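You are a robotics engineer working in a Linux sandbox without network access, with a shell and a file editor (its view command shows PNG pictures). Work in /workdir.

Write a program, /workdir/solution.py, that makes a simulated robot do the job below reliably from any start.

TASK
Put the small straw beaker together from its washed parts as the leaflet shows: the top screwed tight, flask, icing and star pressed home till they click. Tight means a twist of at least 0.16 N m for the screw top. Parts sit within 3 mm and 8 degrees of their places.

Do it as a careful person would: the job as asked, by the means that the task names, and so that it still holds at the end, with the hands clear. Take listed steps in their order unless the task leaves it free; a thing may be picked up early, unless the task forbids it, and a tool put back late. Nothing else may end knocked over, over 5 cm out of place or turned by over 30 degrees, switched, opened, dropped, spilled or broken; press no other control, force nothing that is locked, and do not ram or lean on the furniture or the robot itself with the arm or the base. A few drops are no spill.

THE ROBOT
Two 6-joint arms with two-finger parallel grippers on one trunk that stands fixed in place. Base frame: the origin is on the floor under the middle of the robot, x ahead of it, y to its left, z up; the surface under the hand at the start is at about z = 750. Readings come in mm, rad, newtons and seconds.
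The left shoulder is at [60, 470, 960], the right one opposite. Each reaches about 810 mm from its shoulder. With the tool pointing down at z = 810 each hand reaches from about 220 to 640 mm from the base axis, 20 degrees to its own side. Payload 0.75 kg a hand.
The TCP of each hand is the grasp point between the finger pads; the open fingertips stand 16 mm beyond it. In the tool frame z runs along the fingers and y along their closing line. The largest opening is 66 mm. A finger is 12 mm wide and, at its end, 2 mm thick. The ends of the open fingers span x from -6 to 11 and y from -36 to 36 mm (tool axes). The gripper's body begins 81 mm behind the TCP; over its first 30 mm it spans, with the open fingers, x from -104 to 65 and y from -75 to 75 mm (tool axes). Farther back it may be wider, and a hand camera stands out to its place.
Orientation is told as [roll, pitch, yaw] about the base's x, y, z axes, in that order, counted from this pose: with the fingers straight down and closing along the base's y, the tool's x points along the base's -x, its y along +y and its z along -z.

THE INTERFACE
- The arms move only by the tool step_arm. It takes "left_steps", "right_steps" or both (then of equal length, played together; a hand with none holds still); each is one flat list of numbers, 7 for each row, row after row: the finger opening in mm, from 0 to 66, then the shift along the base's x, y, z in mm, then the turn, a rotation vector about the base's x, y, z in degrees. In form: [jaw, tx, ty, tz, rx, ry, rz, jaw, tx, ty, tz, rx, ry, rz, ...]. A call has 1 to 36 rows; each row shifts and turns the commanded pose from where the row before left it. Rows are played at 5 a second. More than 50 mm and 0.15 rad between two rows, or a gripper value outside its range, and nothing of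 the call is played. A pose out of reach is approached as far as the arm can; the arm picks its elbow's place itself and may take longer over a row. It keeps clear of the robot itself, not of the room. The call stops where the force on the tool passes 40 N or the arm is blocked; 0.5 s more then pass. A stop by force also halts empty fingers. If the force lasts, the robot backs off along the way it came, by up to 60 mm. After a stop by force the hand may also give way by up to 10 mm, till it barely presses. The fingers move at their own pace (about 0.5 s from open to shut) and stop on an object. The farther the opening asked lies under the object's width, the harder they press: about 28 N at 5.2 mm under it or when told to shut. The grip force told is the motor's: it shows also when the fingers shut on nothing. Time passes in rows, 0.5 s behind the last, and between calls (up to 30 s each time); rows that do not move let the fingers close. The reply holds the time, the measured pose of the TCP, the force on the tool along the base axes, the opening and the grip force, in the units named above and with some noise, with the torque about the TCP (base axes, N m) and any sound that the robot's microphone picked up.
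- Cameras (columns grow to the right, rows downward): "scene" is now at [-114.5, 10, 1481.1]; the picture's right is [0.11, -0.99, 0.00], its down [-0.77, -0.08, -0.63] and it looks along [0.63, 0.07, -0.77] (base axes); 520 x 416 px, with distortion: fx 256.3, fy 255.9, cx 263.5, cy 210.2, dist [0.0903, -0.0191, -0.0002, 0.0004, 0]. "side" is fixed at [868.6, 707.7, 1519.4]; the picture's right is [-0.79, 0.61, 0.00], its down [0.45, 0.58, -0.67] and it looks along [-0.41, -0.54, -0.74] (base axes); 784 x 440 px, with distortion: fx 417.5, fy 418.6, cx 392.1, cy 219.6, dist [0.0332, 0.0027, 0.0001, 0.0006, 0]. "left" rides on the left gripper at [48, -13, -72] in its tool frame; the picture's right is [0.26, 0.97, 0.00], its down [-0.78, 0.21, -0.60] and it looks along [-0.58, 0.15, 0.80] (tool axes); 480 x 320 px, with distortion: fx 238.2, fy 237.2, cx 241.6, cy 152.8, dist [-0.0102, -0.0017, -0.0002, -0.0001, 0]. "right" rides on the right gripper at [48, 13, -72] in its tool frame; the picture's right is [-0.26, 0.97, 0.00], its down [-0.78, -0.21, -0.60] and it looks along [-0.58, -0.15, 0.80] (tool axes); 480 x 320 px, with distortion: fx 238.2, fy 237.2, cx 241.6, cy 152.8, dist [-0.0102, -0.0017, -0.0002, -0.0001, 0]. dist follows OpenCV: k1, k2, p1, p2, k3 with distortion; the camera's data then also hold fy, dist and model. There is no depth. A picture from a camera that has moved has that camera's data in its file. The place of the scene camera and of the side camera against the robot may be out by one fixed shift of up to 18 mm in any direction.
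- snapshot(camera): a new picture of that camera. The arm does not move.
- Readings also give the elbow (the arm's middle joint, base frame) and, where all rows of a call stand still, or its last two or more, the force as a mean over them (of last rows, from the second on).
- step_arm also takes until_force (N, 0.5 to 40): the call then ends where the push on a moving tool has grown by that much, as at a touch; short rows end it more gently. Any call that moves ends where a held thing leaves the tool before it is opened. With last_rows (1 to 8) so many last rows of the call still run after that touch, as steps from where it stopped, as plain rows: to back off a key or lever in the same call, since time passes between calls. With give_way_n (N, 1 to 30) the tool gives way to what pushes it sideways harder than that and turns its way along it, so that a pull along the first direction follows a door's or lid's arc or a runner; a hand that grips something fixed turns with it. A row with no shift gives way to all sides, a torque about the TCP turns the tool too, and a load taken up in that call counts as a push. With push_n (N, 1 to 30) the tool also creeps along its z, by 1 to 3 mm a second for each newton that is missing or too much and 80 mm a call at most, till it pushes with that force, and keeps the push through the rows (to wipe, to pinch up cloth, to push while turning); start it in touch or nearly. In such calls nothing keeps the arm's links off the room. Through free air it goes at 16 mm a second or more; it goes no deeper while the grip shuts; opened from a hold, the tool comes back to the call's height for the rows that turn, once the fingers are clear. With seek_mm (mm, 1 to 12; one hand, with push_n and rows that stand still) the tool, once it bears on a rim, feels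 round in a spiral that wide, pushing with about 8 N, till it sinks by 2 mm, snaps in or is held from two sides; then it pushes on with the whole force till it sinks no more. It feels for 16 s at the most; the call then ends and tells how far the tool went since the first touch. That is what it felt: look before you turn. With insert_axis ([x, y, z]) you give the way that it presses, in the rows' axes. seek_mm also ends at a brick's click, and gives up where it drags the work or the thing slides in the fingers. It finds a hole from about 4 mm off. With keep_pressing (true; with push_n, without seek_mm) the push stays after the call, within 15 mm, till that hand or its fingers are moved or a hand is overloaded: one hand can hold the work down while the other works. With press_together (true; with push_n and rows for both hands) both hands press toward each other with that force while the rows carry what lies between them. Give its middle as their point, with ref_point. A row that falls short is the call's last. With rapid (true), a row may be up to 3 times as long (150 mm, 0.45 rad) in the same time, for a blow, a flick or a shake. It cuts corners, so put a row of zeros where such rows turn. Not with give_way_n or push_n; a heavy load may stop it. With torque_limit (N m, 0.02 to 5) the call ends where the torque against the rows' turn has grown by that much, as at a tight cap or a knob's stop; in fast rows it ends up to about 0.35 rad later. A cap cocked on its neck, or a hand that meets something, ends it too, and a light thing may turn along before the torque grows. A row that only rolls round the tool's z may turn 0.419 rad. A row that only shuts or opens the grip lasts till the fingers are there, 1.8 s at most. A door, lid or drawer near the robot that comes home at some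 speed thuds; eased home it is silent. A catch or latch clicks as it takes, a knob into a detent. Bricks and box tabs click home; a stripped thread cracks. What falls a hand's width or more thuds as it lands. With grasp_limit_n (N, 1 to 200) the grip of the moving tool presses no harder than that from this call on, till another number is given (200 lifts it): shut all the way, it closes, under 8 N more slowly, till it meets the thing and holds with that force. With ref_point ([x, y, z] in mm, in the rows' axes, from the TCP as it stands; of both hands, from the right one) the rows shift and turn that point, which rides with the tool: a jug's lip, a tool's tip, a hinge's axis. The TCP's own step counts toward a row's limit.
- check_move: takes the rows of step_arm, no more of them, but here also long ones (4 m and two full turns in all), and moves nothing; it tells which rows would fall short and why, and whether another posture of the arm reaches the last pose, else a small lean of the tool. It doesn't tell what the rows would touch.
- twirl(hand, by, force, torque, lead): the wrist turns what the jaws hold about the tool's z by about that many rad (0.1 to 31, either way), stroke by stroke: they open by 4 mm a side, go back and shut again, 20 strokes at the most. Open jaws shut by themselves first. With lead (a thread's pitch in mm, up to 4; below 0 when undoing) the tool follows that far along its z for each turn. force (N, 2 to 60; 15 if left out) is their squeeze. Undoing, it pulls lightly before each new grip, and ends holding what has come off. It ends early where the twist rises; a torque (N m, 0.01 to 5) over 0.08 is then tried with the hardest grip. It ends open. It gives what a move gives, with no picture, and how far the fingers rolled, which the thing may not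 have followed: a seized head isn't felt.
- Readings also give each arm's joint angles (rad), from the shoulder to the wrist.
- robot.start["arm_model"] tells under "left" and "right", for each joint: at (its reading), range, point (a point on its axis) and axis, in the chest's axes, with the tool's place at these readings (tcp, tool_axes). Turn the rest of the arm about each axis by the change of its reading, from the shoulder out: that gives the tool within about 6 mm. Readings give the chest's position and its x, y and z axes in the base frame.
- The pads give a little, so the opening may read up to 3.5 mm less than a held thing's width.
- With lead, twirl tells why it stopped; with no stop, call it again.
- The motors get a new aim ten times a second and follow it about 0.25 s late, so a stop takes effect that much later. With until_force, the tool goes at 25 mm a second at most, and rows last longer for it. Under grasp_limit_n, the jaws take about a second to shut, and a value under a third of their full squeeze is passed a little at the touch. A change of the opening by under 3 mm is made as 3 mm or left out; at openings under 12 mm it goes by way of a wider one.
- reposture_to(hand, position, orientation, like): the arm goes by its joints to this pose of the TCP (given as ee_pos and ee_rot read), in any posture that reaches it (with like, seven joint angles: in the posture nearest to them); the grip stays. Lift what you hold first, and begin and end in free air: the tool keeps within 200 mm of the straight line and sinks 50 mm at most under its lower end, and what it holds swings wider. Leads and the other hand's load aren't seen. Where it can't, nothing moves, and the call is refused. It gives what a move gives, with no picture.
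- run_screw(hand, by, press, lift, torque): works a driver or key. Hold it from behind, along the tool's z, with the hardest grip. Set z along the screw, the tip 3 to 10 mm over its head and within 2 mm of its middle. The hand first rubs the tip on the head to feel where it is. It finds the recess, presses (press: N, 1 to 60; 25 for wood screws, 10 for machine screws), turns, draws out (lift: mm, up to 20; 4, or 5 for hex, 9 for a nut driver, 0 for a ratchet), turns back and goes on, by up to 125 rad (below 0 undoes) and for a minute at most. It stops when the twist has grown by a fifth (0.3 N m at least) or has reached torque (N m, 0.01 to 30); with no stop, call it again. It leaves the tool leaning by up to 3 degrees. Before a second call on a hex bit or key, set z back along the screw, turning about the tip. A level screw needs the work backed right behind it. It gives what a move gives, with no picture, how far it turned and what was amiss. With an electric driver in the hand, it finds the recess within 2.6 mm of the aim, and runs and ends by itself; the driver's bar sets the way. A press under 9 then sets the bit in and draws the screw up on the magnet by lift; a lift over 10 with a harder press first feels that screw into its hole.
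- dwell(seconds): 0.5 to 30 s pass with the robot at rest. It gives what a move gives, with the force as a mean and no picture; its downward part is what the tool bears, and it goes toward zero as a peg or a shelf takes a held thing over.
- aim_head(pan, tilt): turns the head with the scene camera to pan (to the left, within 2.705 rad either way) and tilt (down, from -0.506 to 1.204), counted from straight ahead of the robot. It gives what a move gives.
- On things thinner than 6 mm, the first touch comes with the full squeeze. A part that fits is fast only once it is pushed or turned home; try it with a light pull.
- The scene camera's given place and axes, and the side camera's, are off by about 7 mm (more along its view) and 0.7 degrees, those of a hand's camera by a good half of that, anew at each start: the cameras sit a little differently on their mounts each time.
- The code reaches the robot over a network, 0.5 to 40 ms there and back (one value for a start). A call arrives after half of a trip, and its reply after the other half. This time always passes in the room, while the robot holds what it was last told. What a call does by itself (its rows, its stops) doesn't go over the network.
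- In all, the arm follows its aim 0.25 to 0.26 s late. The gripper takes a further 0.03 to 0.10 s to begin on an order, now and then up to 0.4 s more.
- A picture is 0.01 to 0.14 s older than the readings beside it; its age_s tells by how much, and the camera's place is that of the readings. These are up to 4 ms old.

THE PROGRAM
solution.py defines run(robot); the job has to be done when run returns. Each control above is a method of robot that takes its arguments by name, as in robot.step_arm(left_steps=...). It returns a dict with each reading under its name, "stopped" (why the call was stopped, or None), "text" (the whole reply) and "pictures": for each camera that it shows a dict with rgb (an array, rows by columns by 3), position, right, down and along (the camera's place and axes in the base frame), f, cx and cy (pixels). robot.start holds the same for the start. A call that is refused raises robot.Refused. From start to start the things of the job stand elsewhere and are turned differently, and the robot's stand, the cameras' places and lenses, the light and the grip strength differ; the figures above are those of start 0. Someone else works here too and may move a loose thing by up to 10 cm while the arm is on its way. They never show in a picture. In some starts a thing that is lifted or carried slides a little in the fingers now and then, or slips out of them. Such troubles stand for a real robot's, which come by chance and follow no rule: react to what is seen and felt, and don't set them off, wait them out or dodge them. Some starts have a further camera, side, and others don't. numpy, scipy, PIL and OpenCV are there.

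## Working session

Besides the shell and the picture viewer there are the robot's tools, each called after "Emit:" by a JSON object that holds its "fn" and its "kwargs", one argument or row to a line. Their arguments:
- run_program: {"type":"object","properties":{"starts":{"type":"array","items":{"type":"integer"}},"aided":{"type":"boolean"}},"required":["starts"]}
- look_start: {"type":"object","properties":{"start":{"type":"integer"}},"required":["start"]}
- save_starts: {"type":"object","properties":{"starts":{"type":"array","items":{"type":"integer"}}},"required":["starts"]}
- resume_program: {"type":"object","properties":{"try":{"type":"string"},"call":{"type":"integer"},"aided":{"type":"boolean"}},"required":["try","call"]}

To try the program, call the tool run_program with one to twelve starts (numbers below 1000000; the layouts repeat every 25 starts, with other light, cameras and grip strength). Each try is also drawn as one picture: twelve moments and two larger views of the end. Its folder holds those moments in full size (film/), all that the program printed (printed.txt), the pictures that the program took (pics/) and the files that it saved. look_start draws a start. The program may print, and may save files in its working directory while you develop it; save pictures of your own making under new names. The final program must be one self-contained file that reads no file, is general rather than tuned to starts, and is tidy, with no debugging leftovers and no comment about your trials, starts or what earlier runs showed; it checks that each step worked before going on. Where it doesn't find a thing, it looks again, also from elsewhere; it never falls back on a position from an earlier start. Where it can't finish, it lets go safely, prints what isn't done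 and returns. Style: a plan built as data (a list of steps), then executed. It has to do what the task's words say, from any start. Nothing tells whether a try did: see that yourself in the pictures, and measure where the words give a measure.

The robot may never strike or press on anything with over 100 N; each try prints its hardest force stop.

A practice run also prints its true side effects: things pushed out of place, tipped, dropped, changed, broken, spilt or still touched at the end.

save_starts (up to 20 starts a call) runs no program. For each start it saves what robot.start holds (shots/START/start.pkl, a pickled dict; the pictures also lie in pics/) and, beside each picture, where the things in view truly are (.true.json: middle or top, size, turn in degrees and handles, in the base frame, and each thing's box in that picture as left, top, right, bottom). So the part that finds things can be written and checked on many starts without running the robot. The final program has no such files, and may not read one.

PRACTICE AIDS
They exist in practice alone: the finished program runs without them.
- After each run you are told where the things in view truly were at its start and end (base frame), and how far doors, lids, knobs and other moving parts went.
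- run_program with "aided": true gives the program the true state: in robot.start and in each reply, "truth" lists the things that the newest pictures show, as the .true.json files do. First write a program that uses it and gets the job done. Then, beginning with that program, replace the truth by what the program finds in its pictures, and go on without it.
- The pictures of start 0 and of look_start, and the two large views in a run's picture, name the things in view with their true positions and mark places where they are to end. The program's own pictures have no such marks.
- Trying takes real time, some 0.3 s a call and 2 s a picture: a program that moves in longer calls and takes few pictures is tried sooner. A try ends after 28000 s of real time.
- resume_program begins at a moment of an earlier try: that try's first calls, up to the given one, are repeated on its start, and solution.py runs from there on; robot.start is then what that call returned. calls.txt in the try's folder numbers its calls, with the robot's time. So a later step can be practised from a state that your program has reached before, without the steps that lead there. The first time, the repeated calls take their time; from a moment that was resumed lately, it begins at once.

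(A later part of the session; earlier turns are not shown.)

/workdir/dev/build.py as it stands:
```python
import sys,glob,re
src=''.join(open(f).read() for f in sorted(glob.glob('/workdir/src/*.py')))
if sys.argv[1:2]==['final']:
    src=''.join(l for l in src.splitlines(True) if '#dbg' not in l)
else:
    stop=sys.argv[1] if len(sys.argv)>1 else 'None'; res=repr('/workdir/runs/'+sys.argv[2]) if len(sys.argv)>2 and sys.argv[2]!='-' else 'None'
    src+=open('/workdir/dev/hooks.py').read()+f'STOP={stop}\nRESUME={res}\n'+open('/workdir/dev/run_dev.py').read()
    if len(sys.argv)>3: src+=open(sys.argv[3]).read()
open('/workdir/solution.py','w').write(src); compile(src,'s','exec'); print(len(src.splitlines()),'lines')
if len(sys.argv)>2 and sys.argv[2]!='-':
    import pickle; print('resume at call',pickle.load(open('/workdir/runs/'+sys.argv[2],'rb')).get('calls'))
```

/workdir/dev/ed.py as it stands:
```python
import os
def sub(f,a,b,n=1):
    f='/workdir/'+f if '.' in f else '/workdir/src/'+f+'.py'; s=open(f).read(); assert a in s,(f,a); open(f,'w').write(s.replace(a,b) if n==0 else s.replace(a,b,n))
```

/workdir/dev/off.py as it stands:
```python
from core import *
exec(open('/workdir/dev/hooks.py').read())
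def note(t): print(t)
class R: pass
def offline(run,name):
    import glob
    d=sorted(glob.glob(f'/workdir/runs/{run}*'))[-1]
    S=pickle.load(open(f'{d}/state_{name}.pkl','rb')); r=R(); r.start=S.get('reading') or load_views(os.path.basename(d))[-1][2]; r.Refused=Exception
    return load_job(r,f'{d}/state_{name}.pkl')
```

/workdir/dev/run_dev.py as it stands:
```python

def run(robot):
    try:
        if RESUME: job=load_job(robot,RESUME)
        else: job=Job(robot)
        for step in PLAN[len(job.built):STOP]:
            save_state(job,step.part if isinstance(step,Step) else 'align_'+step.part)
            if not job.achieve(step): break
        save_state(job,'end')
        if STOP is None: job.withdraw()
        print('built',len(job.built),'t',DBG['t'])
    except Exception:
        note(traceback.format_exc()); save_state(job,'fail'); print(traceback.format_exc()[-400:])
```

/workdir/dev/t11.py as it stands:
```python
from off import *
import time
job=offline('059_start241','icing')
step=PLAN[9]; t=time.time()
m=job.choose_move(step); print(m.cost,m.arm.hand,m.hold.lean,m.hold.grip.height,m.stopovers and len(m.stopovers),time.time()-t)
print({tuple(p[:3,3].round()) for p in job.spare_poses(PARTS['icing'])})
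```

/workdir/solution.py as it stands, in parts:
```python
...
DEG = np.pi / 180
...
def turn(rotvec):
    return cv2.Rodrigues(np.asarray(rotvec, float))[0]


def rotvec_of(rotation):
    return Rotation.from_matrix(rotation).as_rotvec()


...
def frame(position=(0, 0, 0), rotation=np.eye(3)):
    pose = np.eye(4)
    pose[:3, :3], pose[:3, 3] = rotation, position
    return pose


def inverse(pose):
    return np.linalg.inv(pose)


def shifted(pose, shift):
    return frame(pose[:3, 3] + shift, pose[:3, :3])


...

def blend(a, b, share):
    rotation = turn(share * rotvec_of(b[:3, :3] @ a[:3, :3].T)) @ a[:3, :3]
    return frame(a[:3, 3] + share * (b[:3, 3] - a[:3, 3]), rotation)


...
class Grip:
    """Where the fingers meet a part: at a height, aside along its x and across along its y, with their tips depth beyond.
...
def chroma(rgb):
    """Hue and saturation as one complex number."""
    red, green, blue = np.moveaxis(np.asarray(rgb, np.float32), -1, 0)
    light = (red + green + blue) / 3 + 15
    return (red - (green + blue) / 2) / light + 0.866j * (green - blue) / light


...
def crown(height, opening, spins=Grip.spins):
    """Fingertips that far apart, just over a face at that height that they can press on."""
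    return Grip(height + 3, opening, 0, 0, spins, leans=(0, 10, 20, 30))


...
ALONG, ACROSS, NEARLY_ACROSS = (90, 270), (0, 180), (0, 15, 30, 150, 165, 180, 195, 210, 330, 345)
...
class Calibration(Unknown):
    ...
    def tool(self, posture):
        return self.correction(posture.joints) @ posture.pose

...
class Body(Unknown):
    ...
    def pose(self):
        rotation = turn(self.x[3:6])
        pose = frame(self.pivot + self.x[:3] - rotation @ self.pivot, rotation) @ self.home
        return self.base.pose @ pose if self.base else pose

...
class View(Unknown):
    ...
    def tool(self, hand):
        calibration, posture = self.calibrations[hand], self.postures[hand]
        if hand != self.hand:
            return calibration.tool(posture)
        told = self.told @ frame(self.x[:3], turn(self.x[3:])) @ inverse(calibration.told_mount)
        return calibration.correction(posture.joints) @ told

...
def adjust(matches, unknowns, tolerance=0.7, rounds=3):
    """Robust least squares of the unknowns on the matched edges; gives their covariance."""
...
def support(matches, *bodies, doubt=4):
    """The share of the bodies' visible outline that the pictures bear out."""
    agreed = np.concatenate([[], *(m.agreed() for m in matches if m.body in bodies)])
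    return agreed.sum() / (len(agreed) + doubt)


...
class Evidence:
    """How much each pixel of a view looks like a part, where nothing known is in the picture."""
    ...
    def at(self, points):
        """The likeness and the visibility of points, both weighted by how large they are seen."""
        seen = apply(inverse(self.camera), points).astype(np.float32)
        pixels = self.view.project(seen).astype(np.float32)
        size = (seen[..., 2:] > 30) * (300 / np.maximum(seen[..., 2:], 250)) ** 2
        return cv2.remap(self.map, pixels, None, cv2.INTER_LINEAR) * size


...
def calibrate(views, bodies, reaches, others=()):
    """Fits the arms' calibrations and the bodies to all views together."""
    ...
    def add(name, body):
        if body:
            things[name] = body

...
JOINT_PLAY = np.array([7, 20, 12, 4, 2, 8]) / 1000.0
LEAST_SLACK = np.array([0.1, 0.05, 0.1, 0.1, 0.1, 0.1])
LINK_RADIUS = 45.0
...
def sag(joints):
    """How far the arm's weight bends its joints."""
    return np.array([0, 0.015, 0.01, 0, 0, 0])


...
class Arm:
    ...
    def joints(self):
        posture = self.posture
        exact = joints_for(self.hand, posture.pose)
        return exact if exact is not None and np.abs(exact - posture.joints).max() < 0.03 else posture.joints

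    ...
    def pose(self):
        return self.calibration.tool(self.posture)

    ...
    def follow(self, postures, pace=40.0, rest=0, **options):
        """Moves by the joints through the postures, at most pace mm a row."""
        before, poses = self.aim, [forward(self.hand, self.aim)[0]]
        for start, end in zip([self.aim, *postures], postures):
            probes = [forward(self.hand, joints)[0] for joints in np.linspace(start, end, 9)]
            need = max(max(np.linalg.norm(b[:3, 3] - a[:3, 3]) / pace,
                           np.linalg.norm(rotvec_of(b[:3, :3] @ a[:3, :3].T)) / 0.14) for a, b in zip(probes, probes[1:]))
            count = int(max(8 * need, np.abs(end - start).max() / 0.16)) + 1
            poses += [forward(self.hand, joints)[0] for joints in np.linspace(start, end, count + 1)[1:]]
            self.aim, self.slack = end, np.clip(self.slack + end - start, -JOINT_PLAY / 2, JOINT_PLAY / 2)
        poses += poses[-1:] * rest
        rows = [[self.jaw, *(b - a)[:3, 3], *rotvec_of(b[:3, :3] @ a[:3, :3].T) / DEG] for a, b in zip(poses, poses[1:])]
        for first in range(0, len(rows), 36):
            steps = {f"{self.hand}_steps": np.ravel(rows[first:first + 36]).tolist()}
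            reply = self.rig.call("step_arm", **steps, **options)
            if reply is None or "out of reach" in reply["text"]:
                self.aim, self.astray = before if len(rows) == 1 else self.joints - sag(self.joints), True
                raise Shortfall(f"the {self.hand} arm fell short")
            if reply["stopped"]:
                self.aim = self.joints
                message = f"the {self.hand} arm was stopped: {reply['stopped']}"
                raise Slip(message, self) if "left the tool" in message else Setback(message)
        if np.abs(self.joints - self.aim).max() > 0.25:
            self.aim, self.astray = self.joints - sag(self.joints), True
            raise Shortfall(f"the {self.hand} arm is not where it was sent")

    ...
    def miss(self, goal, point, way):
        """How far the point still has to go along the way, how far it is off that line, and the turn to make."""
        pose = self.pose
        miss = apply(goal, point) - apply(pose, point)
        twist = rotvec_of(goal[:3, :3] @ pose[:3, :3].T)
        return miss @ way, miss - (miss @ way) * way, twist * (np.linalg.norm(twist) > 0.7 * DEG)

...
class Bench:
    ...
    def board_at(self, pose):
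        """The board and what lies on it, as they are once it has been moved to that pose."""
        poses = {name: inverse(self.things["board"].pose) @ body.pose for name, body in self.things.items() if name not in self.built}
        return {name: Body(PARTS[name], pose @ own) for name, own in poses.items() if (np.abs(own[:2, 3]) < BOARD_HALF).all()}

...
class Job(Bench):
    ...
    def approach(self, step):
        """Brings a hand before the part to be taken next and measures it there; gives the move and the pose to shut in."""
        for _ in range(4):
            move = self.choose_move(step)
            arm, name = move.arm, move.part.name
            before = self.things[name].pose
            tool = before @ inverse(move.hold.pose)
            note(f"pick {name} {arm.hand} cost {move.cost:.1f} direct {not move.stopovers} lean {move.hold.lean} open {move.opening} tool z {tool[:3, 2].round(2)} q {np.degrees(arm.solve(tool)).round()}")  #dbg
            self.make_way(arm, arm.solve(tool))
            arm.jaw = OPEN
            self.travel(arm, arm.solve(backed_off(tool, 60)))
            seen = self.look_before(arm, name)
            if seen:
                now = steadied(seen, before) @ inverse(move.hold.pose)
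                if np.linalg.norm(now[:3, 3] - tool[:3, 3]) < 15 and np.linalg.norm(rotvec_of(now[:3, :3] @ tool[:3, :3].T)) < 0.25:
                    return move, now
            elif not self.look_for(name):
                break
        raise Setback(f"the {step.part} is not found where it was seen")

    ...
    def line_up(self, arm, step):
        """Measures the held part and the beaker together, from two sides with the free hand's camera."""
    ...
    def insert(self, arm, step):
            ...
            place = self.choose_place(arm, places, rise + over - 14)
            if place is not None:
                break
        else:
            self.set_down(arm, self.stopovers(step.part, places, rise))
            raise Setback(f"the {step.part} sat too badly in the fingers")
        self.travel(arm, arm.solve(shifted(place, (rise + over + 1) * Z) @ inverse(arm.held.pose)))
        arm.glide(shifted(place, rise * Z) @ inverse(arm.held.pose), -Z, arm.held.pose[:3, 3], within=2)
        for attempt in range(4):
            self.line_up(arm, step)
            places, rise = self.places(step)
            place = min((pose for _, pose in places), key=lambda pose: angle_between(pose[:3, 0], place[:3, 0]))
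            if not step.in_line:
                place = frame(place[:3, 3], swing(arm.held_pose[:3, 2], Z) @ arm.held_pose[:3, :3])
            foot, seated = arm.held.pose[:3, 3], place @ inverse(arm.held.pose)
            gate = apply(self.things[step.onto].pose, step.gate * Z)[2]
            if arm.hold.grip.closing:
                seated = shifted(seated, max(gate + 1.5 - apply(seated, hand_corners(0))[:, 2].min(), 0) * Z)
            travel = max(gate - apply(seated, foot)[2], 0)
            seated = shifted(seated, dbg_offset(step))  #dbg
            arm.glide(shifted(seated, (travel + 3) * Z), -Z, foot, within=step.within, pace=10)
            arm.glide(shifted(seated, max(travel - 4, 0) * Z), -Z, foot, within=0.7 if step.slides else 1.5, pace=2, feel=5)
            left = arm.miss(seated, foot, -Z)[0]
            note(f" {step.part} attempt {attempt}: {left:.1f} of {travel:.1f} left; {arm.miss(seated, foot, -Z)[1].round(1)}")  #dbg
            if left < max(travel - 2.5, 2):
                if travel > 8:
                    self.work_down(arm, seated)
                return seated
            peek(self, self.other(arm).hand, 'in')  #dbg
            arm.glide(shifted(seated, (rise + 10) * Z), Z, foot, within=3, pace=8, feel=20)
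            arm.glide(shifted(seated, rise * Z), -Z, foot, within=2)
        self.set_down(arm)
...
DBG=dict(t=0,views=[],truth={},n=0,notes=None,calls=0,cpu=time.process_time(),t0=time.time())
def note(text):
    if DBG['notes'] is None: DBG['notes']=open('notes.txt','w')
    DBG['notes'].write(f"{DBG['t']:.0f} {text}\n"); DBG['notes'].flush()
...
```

```bash
cd /workdir; cat src/d_find.py
```

```text
# ---------------------------------------------------------------- finding things

WHOLE_TABLE = ((200, -560), (860, 800))
UNSETTLED = (15, 15, 5, 12 * DEG, 12 * DEG, 15 * DEG)
RACKED = (3, 3, 0.5, DEG, DEG, 3 * DEG)
LANDMARKS = ("band", "top", "icing", "sieve", "seal")


def background(level, hidden):
    """The level round each pixel: a wide median that hidden pixels do not sway."""
    small = cv2.resize(level, None, fx=0.25, fy=0.25, interpolation=cv2.INTER_AREA)
    low, span = small.min(), np.ptp(small) + 1e-3
    steps = np.where(hidden[::4, ::4], np.indices(small.shape).sum(0) % 2, (small - low) / span) * 255
    return cv2.resize(cv2.medianBlur(steps.astype(np.uint8), 41) * (span / 255) + low, level.shape[::-1])


class Evidence:
    """How much each pixel of a view looks like a part, where nothing known is in the picture."""

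    def __init__(self, view, part, known=()):
        self.view, self.camera = view, view.camera()
        hidden = cv2.dilate(view.mask(*view.hands, *known), np.ones((5, 5))) > 0
        if part.colour is None:
            level = cv2.GaussianBlur(part.stands_out(view.rgb), None, 1)
            looks = np.clip((level - background(level, hidden)) / 0.35, 0, 1)
        else:
            looks = likeness(view.rgb, part)
        self.map = np.dstack([looks * ~hidden, ~hidden]).astype(np.float32)

    def at(self, points):
        """The likeness and the visibility of points, both weighted by how large they are seen."""
        seen = apply(inverse(self.camera), points).astype(np.float32)
        pixels = self.view.project(seen).astype(np.float32)
        size = (seen[..., 2:] > 30) * (300 / np.maximum(seen[..., 2:], 250)) ** 2
        return cv2.remap(self.map, pixels, None, cv2.INTER_LINEAR) * size


def middle_of(part):
    return part.sparse.mean(0)


def resting(part, tilt, yaw, floor):
    """The part's pose as it rests on a floor, with its middle over the origin."""
    rotation = turn(yaw * Z) @ turn(tilt * DEG * X)
    return frame([*-(rotation @ middle_of(part))[:2], floor - (part.mesh.vertices @ rotation[2]).min()], rotation)


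def likely_spots(evidence, part, area, floor, count):
    """The points of the area over which the pictures show the most of the part's looks."""
    height = apply(resting(part, part.rests[0], 0, floor), [0, 0, part.rim[1]] if part.rim else middle_of(part))[2]
    grid = np.stack(np.meshgrid(*(np.arange(low, high, 4.0) for low, high in zip(*area)), height), -1)[:, :, 0]
    total = sum(each.at(grid) for each in evidence)
    if part.rim:
        off = np.hypot(*np.mgrid[-14:15, -14:15]) * 4 - part.rim[0]
        narrow, wide = (np.exp(-(off / width) ** 2) for width in (4, 12))
        share = cv2.filter2D(total[..., 0] / (total[..., 1] + 0.15), -1, narrow / narrow.sum() - 0.9 * wide / wide.sum())
    else:
        total = cv2.GaussianBlur(total, None, part.mesh.radius / 9)
        share = total[..., 0] / (total[..., 1] + 0.15)
    peaks = (share >= cv2.dilate(share, np.ones((15, 15)))) & (share > 0.02)
    return grid[peaks][np.argsort(-share[peaks])[:count]] * [1, 1, 0]


def likely_poses(evidence, part, spot, floor, tilts):
    """For each way to lie, the poses near the spot that cover most of the part's looks, as (share, pose)."""
    points = part.sparse[np.random.default_rng(0).permutation(len(part.sparse))[:70]]
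    steps = [0] if part.rim else np.linspace(-0.6, 0.6, 11) * part.mesh.radius
    shifts = spot + np.array([(x, y, 0) for x in steps for y in steps])
    evidence = [each for each in evidence if each.at(shifts[None] + floor * Z)[..., 1].any()]
    found = []
    for tilt in tilts if evidence else ():
        period = 2 * np.pi if tilt % 180 else part.symmetry
        poses = [resting(part, tilt, yaw, floor) for yaw in np.arange(0, period + 0.01, 10 * DEG)]
        clouds = np.vstack([apply(pose, points) + shifts[:, None] for pose in poses])
        total = sum(each.at(clouds) for each in evidence).mean(1).reshape(len(poses), -1, 2)
        share = total[..., 0] / (total[..., 1] + 0.1)
        merit = share * np.sqrt(total[..., 1])
        best = merit.max(1).argmax()
        for k in {best, (best + 18) % 36 if period > np.pi else best}:
            found.append((share[k, merit[k].argmax()], shifted(poses[k], shifts[merit[k].argmax()])))
    return found


def floors_under(part, spot, board):
    """The heights that a part may rest at there, and how flat it may lie on them."""
    beyond = (np.abs(apply(inverse(board.pose), spot)[:2]) - BOARD_HALF).max() if board else np.inf
    if beyond > part.mesh.radius + 15:
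        return [TABLE], [RESTING]
    return [TABLE] * bool(beyond > -25) + [TABLE + BOARD_THICKNESS] * bool(beyond < 25), [RESTING, UNSETTLED]


def fitted(views, body, others, reaches=(14, 8, 4, 2)):
    """Fits the body from a rough guess; gives the share of its outline that is borne out."""
    seeing = [view for view in views if view.shows(body)]
    return support(refine(seeing, [body], others, reaches, moving_views=False), body, doubt=20) if seeing else 0


def locate(views, part, things, area=WHOLE_TABLE):
    """Finds a part that lies loose, among the things known so far; None where nothing fits."""
    others = [body for body in things.values() if body.part is not part]
    masked = [body for body in others if part.colour is None or not (body.part.clear or body.part.name == "board")]
    evidence = [Evidence(view, part, masked) for view in views]
    tried = [(0.0, 0.0, None)]

    def attempt(share, pose, spread):
        body = Body(part, pose, spread)
        tried.append((fitted(views, body, others) - 0.06 * (spread is UNSETTLED), share, body))
        tried.sort(key=lambda entry: -entry[0])
        note(f"    guess {part.name} share {share:.2f} support {[e[0] for e in tried if e[2] is body][0]:.2f} at {body.centre.round()} axis {body.pose[:3, 2].round(2)}")  #dbg

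    for spot in likely_spots(evidence, part, area, TABLE, 5):
        floors, spreads = floors_under(part, spot, things.get("board"))
        guesses = sorted((guess for floor in floors for guess in likely_poses(evidence, part, spot, floor, part.rests)),
                         key=lambda guess: -guess[0])
        for share, pose in guesses[:5]:
            if share > max(0.1, 0.7 * guesses[0][0]):
                for spread in spreads:
                    attempt(share, pose, spread)
        if tried[0][0] > 0.6:
            return tried[0][2]
    random = np.random.default_rng(0)
    for _ in range(24):
        agreed, share, body = tried[0]
        if 0.2 < agreed < 0.6 and UNSETTLED in floors_under(part, body.centre, things.get("board"))[1]:
            jolted = body.anew(UNSETTLED)
            jolted.x[:6] = random.normal(size=6) * [3, 3, 3, 0.25, 0.25, 0.25]
            attempt(share, jolted.pose, UNSETTLED)
    agreed, share, body = tried[0]
    return body if agreed > (0.33 if part.colour and share > 0.3 else 0.48) else None


def sweep(terms, low, high):
    """The pose on the table, with x, y and yaw within bounds, that best suits the terms: (evidence, points, weights)."""
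    random = np.random.default_rng(0)
    tries = random.uniform(low, high, (20000, 3))
    for spread in (20, 10, 4, 0):
        merit = 0
        for evidence, points, weights in terms:
            flat = (points[:, :2] @ [1, 1j]) * np.exp(1j * tries[:, 2:]) + tries[:, :2] @ [[1], [1j]]
            placed = np.dstack([flat.real, flat.imag, 0 * flat.real + points[:, 2] + TABLE])
            total = sum(each.at(placed) for each in evidence)
            merit = merit + ((total[..., 0] - 0.2 * total[..., 1]) / (total[..., 1] + 0.2)) @ weights
        best = tries[np.argsort(-merit)[:40]]
        tries = np.repeat(best, 50, 0) + spread * random.normal(size=(2000, 3)) * [1, 1, 0.006]
    return frame([*best[0, :2], TABLE], turn(best[0, 2] * Z))


def locate_board(views):
    """The board, as a bright oblong with the colours of the racked parts in their places."""
    part = PARTS["board"]
    edge = np.array([(x, y) for x in (-1, -0.4, 0.4, 1) for y in (-1, 0, 1) if abs(x) == 1 or y])
    points = np.vstack([np.c_[edge * (BOARD_HALF + out), np.full(len(edge), height)] for out, height in ((-14, 8), (16, 0))])
    terms = [([Evidence(view, part) for view in views], points, np.repeat([1, -1], len(edge)))]
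    for name in ON_BOARD:
        cloud = apply(ON_BOARD[name], PARTS[name].sparse)
        cloud = np.random.default_rng(0).permutation(cloud[cloud[:, 2] > 55 * (name == "straw")])[:8]
        terms.append(([Evidence(view, PARTS[name]) for view in views], cloud, np.ones(len(cloud))))
    body = Body(part, sweep(terms, (*WHOLE_TABLE[0], -np.pi), (*WHOLE_TABLE[1], np.pi)))
    agreed = fitted(views, body, [])
    note(f"    board {body.centre} {agreed:.2f}")  #dbg
    return body if agreed > 0.35 else None


def locate_racked(views, name, things):
    """A part in its own place on the board; None if it is not there."""
    body = Body(PARTS[name], things["board"].pose @ ON_BOARD[name], RACKED)
    return body if fitted(views, body, [other for other in things.values() if other.part is not body.part]) > 0.3 else None


def locate_leaflet(views, things):
    """The leaflet, as the pose that has the most brightness on its sheet and the least next to it."""
    part = PARTS["leaflet"]
    across, up = np.array([(x, s) for x in (-235, -190, -60, 60, 190, 235) for s in (-25, 20, 150, 280)]).T
    points = np.c_[across, np.where(up > 0, 0.485, 1) * up, np.maximum(0.875 * up, 0)]
    terms = [([Evidence(view, part, things.values()) for view in views], points, np.where((np.abs(across) < 210) & (up > 0), 1, -1))]
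    body = Body(part, sweep(terms, (400, -400, -2.4), (850, 700, -0.7)))
    agreed = fitted(views, body, list(things.values()))
    note(f"    leaflet {body.centre} {agreed:.2f}")  #dbg
    return body if agreed > 0.3 else None


def rough_calibration(views):
    """Finds the round, coloured parts in each view alone and brings the arms to agree on where they stand."""
    matches, bodies = [], []
    for part in (PARTS[name] for name in LANDMARKS):
        floor = TABLE + ON_BOARD.get(part.name, np.eye(4))[2, 3]
        sightings = []
        for view in views:
            evidence = [Evidence(view, part)]
            for spot in likely_spots(evidence, part, WHOLE_TABLE, floor, 2):
                for _, pose in likely_poses(evidence, part, spot, floor, [0]):
                    body = Body(part, pose, (20, 20, 8, 3 * DEG, 3 * DEG, 1e-3))
                    found = refine([view], [body], [], (10, 5, 2), moving_views=False)
                    if support(found, body, doubt=12) > 0.45:
                        sightings.append((pose[:3, 3] * [1, 1, 0], found[0]))
        if sightings:
            groups = [{id(m.view): (spot, m) for spot, m in sightings[::-1] if np.linalg.norm(spot - middle) < 55}.values()
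                      for middle, _ in sightings]
            spots, group = zip(*max(groups, key=lambda group: sum(m.agreed().sum() for _, m in group)))
            bodies.append(Body(part, shifted(resting(part, 0, 0, floor), np.mean(spots, 0)), (30, 30, *RESTING[2:5], 1e-3)))
            matches += [replace(m, body=bodies[-1]) for m in group]
            note(f"  landmark {part.name} {len(group)} of {len(sightings)} {[views.index(m.view) for m in group]}")  #dbg
    matches += [match(view, finger, [], 3) for view in views for finger in view.fingers]
    for tolerance in (30, 10, 4, 1.5):
        adjust(matches, [*views[0].calibrations.values(), *bodies], tolerance)
    calibrate(views, bodies, (10, 5, 3))


def calibrate(views, bodies, reaches, others=()):
    """Fits the arms' calibrations and the bodies to all views together."""
    for reach in reaches:
        matches = [match(view, body, [*bodies, *others], reach) for view in views for body in bodies if view.shows(body)]
        matches += [match(view, finger, [], 3) for view in views for finger in view.fingers]
        adjust(matches, [*views[0].calibrations.values(), *bodies, *views], max(reach / 3, 0.5))
    return matches


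def find_things(views):
    """Everything that the views show on the table; calibrates the arms on the way."""
    rough_calibration(views)
    things = {}

    def add(name, body):
        if body:
            things[name] = body

    add("board", locate_board(views))
    add("leaflet", locate_leaflet(views, things))
    for name in ON_BOARD if "board" in things else ():
        add(name, locate_racked(views, name, things))
    for names in (("band", "top", "icing", "sieve"), ("collar", "star", "flask", "boot", *ON_BOARD)):
        for name in names:
            add(name, things.get(name) or locate(views, PARTS[name], things))
        bodies = [body for name, body in things.items() if name != "leaflet"]
        matches = calibrate(views, bodies, (6, 3, 2), [body for body in things.values() if body not in bodies])
    note("survey " + " ".join(f"{name} {support(matches, body):.2f}" for name, body in things.items()))  #dbg
    return things
```

```bash
cd /workdir; python dev/build.py final; grep -nE "dbg|DBG|note\(|peek|sketch|save_state|log_reply|log_view|truth|open\(|pickle" solution.py; python - <<'EOF'
import ast,re,collections
src=open('/workdir/solution.py').read(); tree=ast.parse(src)
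words=collections.Counter(re.findall(r'[A-Za-z_]\w*',src))
defs=set()
for n in ast.walk(tree):
    if isinstance(n,(ast.FunctionDef,ast.ClassDef)): defs.add(n.name)
    if isinstance(n,ast.Name) and isinstance(n.ctx,ast.Store): defs.add(n.id)
    if isinstance(n,ast.Attribute) and isinstance(n.ctx,ast.Store): defs.add(n.attr)
    if isinstance(n,ast.arg): defs.add(n.arg)
print('once:',[d for d in defs if words[d]==1])
# locals stored and never loaded
for f in ast.walk(tree):
    if isinstance(f,ast.FunctionDef):
        st={n.id for n in ast.walk(f) if isinstance(n,ast.Name) and isinstance(n.ctx,ast.Store)}|{a.arg for a in f.args.args}
        ld={n.id for n in ast.walk(f) if isinstance(n,ast.Name) and isinstance(n.ctx,ast.Load)}
        u=st-ld-{'_','self'}
        if u: print(f.name,u)
print('long',[(i+1,len(l)) for i,l in enumerate(src.splitlines()) if len(l)>130])
EOF
python -m pyflakes solution.py 2>&1 | head
```

```text
2381 lines
once: ['__post_init__', 'blend', 'run']
find_things {'matches'}
sag {'joints'}
insert {'attempt'}
long [(324, 131), (336, 153), (870, 133), (1298, 131), (1611, 134), (1739, 131), (1851, 143), (1900, 132)]
python3.13: No module named pyflakes
```

```bash
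cd /workdir; for n in 324 336 870 1298 1611 1739 1851 1900; do sed -n ${n}p solution.py; done; grep -n "sag(" src/*.py | cut -c1-170; grep -n "blend\|sag(" dev/*.py | grep -v "^dev/e1" | head
```

```text
               for height, aside, spins, cost in ((-6.5, 56.2, ACROSS, 0), (-29, 61.6, ACROSS, 0), (-29, 61.6, NEARLY_ACROSS, 2))],
         chroma((180, 100, 22)), rests=(88,), grips=[Grip(126, 7, 5, 8), Grip(126, 7, 2, 8, cost=1), Grip(126, 7, 0, 8, cost=3)], crown=crown(109.7, 10),
    terms = [([Evidence(view, part, things.values()) for view in views], points, np.where((np.abs(across) < 210) & (up > 0), 1, -1))]
        self.clicks += any(line.startswith("heard") and ("click" in line or "snap" in line) for line in reply["text"].splitlines())
        poses = {name: inverse(self.things["board"].pose) @ body.pose for name, body in self.things.items() if name not in self.built}
        for swivel, slide in sorted(itertools.product(range(-36, 37, 12), (0, 5, -4)), key=lambda at: abs(at[0]) + 2 * abs(at[1])):
        self.things.update(self.board_at(shifted(self.things["board"].pose, (arm.pose @ held - self.things["board"].pose)[:3, 3] * [1, 1, 0])))
                if np.linalg.norm(now[:3, 3] - tool[:3, 3]) < 15 and np.linalg.norm(rotvec_of(now[:3, :3] @ tool[:3, :3].T)) < 0.25:
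src/e_motion.py:40:def sag(joints):
src/e_motion.py:194:                self.aim, self.astray = before if len(rows) == 1 else self.joints - sag(self.joints), True
src/e_motion.py:201:            self.aim, self.astray = self.joints - sag(self.joints), True
src/e_motion.py:207:        pose = forward(self.hand, joints - sag(joints))[0]
src/e_motion.py:211:        self.aim = self.aim if self.astray else joints - sag(joints)
src/e_motion.py:293:        self.follow([self.raised(self.aim, 30) if strain(joints) == np.inf else joints - sag(joints)], pace=15, rest=1)
src/g_job.py:125:        arm.follow([joints - sag(joints) for joints in path], pace=40 if arm.held is None else 30, rest=2)
```

```bash
cd /workdir/dev; cat > e1.py <<'EOF'
from ed import sub
import re
sub('a_geom','''def blend(a, b, share):
    rotation = turn(share * rotvec_of(b[:3, :3] @ a[:3, :3].T)) @ a[:3, :3]
    return frame(a[:3, 3] + share * (b[:3, 3] - a[:3, 3]), rotation)
''','''def twist_between(a, b):
    """The rotation vector that turns pose a as pose b is turned."""
    return rotvec_of(b[:3, :3] @ a[:3, :3].T)
''')
sub('e_motion','''def sag(joints):
    """How far the arm's weight bends its joints."""
    return np.array([0, 0.015, 0.01, 0, 0, 0])


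''','')
sub('e_motion','''LEAST_SLACK =''','''JOINT_SAG = np.array([0, 15, 10, 0, 0, 0]) / 1000.0
LEAST_SLACK =''')
for f in ('e_motion','g_job'):
    p=f'/workdir/src/{f}.py'; s=open(p).read(); s=re.sub(r'sag\((self\.)?joints\)','JOINT_SAG',s); open(p,'w').write(s)
sub('e_motion','''            need = max(max(np.linalg.norm(b[:3, 3] - a[:3, 3]) / pace,
                           np.linalg.norm(rotvec_of(b[:3, :3] @ a[:3, :3].T)) / 0.14) for a, b in zip(probes, probes[1:]))
''','''            need = max(max(np.linalg.norm((b - a)[:3, 3]) / pace, np.linalg.norm(twist_between(a, b)) / 0.14)
                       for a, b in zip(probes, probes[1:]))
''')
sub('e_motion','''*rotvec_of(b[:3, :3] @ a[:3, :3].T) / DEG]''','''*twist_between(a, b) / DEG]''')
sub('e_motion','''twist = rotvec_of(goal[:3, :3] @ pose[:3, :3].T)''','''twist = twist_between(pose, goal)''')
sub('g_job','''np.linalg.norm(now[:3, 3] - tool[:3, 3]) < 15 and np.linalg.norm(rotvec_of(now[:3, :3] @ tool[:3, :3].T)) < 0.25''','''np.linalg.norm((now - tool)[:3, 3]) < 15 and np.linalg.norm(twist_between(tool, now)) < 0.25''')
sub('b_parts','''               for height, aside, spins, cost in ((-6.5, 56.2, ACROSS, 0), (-29, 61.6, ACROSS, 0), (-29, 61.6, NEARLY_ACROSS, 2))],''',
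'''               for height, aside, spins, cost in ((-6.5, 56.2, ACROSS, 0), (-29, 61.6, ACROSS, 0),
                                                  (-29, 61.6, NEARLY_ACROSS, 2))],''')
sub('b_parts','''         chroma((180, 100, 22)), rests=(88,), grips=[Grip(126, 7, 5, 8), Grip(126, 7, 2, 8, cost=1), Grip(126, 7, 0, 8, cost=3)], crown=crown(109.7, 10),
         soft=True),''','''         chroma((180, 100, 22)), rests=(88,), crown=crown(109.7, 10), soft=True,
         grips=[Grip(126, 7, 5, 8), Grip(126, 7, 2, 8, cost=1), Grip(126, 7, 0, 8, cost=3)]),''')
sub('d_find','''    terms = [([Evidence(view, part, things.values()) for view in views], points, np.where((np.abs(across) < 210) & (up > 0), 1, -1))]
''','''    weights = np.where((np.abs(across) < 210) & (up > 0), 1, -1)
    terms = [([Evidence(view, part, things.values()) for view in views], points, weights)]
''')
sub('e_motion','''        self.clicks += any(line.startswith("heard") and ("click" in line or "snap" in line) for line in reply["text"].splitlines())
''','''        sounds = [line for line in reply["text"].splitlines() if line.startswith("heard")]
        self.clicks += any("click" in sound or "snap" in sound for sound in sounds)
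''')
sub('g_job','''        poses = {name: inverse(self.things["board"].pose) @ body.pose for name, body in self.things.items() if name not in self.built}
''','''        board = inverse(self.things["board"].pose)
        poses = {name: board @ body.pose for name, body in self.things.items() if name not in self.built}
''')
sub('g_job','''        for swivel, slide in sorted(itertools.product(range(-36, 37, 12), (0, 5, -4)), key=lambda at: abs(at[0]) + 2 * abs(at[1])):
''','''        slips = itertools.product(range(-36, 37, 12), (0, 5, -4))
        for swivel, slide in sorted(slips, key=lambda slip: abs(slip[0]) + 2 * abs(slip[1])):
''')
sub('g_job','''        self.things.update(self.board_at(shifted(self.things["board"].pose, (arm.pose @ held - self.things["board"].pose)[:3, 3] * [1, 1, 0])))
''','''        drawn = (arm.pose @ held - self.things["board"].pose)[:3, 3] * [1, 1, 0]
        self.things.update(self.board_at(shifted(self.things["board"].pose, drawn)))
''')
sub('g_job','''        for attempt in range(4):
            self.line_up(arm, step)''','''        for _ in range(4):
            self.line_up(arm, step)''')
sub('g_job','''note(f" {step.part} attempt {attempt}: ''','''note(f" {step.part} attempt: ''')
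sub('d_find','''        matches = calibrate(views, bodies, (6, 3, 2), [body for body in things.values() if body not in bodies])
    note("survey " + " ".join(f"{name} {support(matches, body):.2f}" for name, body in things.items()))  #dbg
''','''        calibrate(views, bodies, (6, 3, 2), [body for body in things.values() if body not in bodies])
''')
sub('d_find','''        adjust(matches, [*views[0].calibrations.values(), *bodies, *views], max(reach / 3, 0.5))
    return matches
''','''        adjust(matches, [*views[0].calibrations.values(), *bodies, *views], max(reach / 3, 0.5))
''')
EOF
python e1.py; cd ..; python dev/build.py final; cat > dev/tidy.py <<'EOF'
import ast,re,collections,builtins
src=open('/workdir/solution.py').read(); tree=ast.parse(src)
words=collections.Counter(re.findall(r'[A-Za-z_]\w*',src))
defs=set()
for n in ast.walk(tree):
    if isinstance(n,(ast.FunctionDef,ast.ClassDef)): defs.add(n.name)
    if isinstance(n,ast.Name) and isinstance(n.ctx,ast.Store): defs.add(n.id)
    if isinstance(n,ast.Attribute) and isinstance(n.ctx,ast.Store): defs.add(n.attr)
    if isinstance(n,ast.arg): defs.add(n.arg)
    if isinstance(n,ast.alias): defs.add(n.asname or n.name)
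    if isinstance(n,ast.ExceptHandler): defs.add(n.name)
print('once:',[d for d in defs if words[d]==1])
print('undefined:',{n.id for n in ast.walk(tree) if isinstance(n,ast.Name) and n.id not in defs and not hasattr(builtins,n.id)})
for f in ast.walk(tree):
    if isinstance(f,ast.FunctionDef):
        st={n.id for n in ast.walk(f) if isinstance(n,ast.Name) and isinstance(n.ctx,ast.Store)}|{a.arg for a in f.args.args}
        ld={n.id for n in ast.walk(f) if isinstance(n,ast.Name) and isinstance(n.ctx,ast.Load)}
        u=st-ld-{'_','self'}
        if u: print(f.name,u)
print('long',[(i+1,len(l)) for i,l in enumerate(src.splitlines()) if len(l)>130])
print('dbg',re.findall(r'dbg|DBG|note\(|peek|sketch|save_state|log_reply|log_view|truth|open\(|pickle',src))
EOF
python dev/tidy.py; grep -n -A6 "agreed, things = max" solution.py; python -c "import solution"; cd dev; python t11.py
```

```text
2382 lines
once: ['run', '__post_init__']
undefined: set()
long []
dbg []
2159:        agreed, things = max(tried, key=lambda entry: entry[0])
2160-        self.things = things if agreed > 0.4 else before
2161-        return agreed > 0.4
2162-
2163-    def search(self, step):
2164-        """Finds a lost part again: on the beaker first if it was lost over it, and else on the table first."""
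2165-        ways = [lambda: self.look_for(step.part), lambda: step.onto and self.find_on_beaker(step)]
4.068803136833143 left 20 6.2 None 8.562360286712646
{(np.float64(300.0), np.float64(70.0), np.float64(768.0)), (np.float64(400.0), np.float64(100.0), np.float64(750.0)), (np.float64(400.0), np.float64(100.0), np.float64(768.0)), (np.float64(310.0), np.float64(-290.0), np.float64(750.0)), (np.float64(400.0), np.float64(280.0), np.float64(768.0)), (np.float64(310.0), np.float64(-290.0), np.float64(768.0)), (np.float64(300.0), np.float64(70.0), np.float64(750.0)), (np.float64(400.0), np.float64(280.0), np.float64(750.0))}
```

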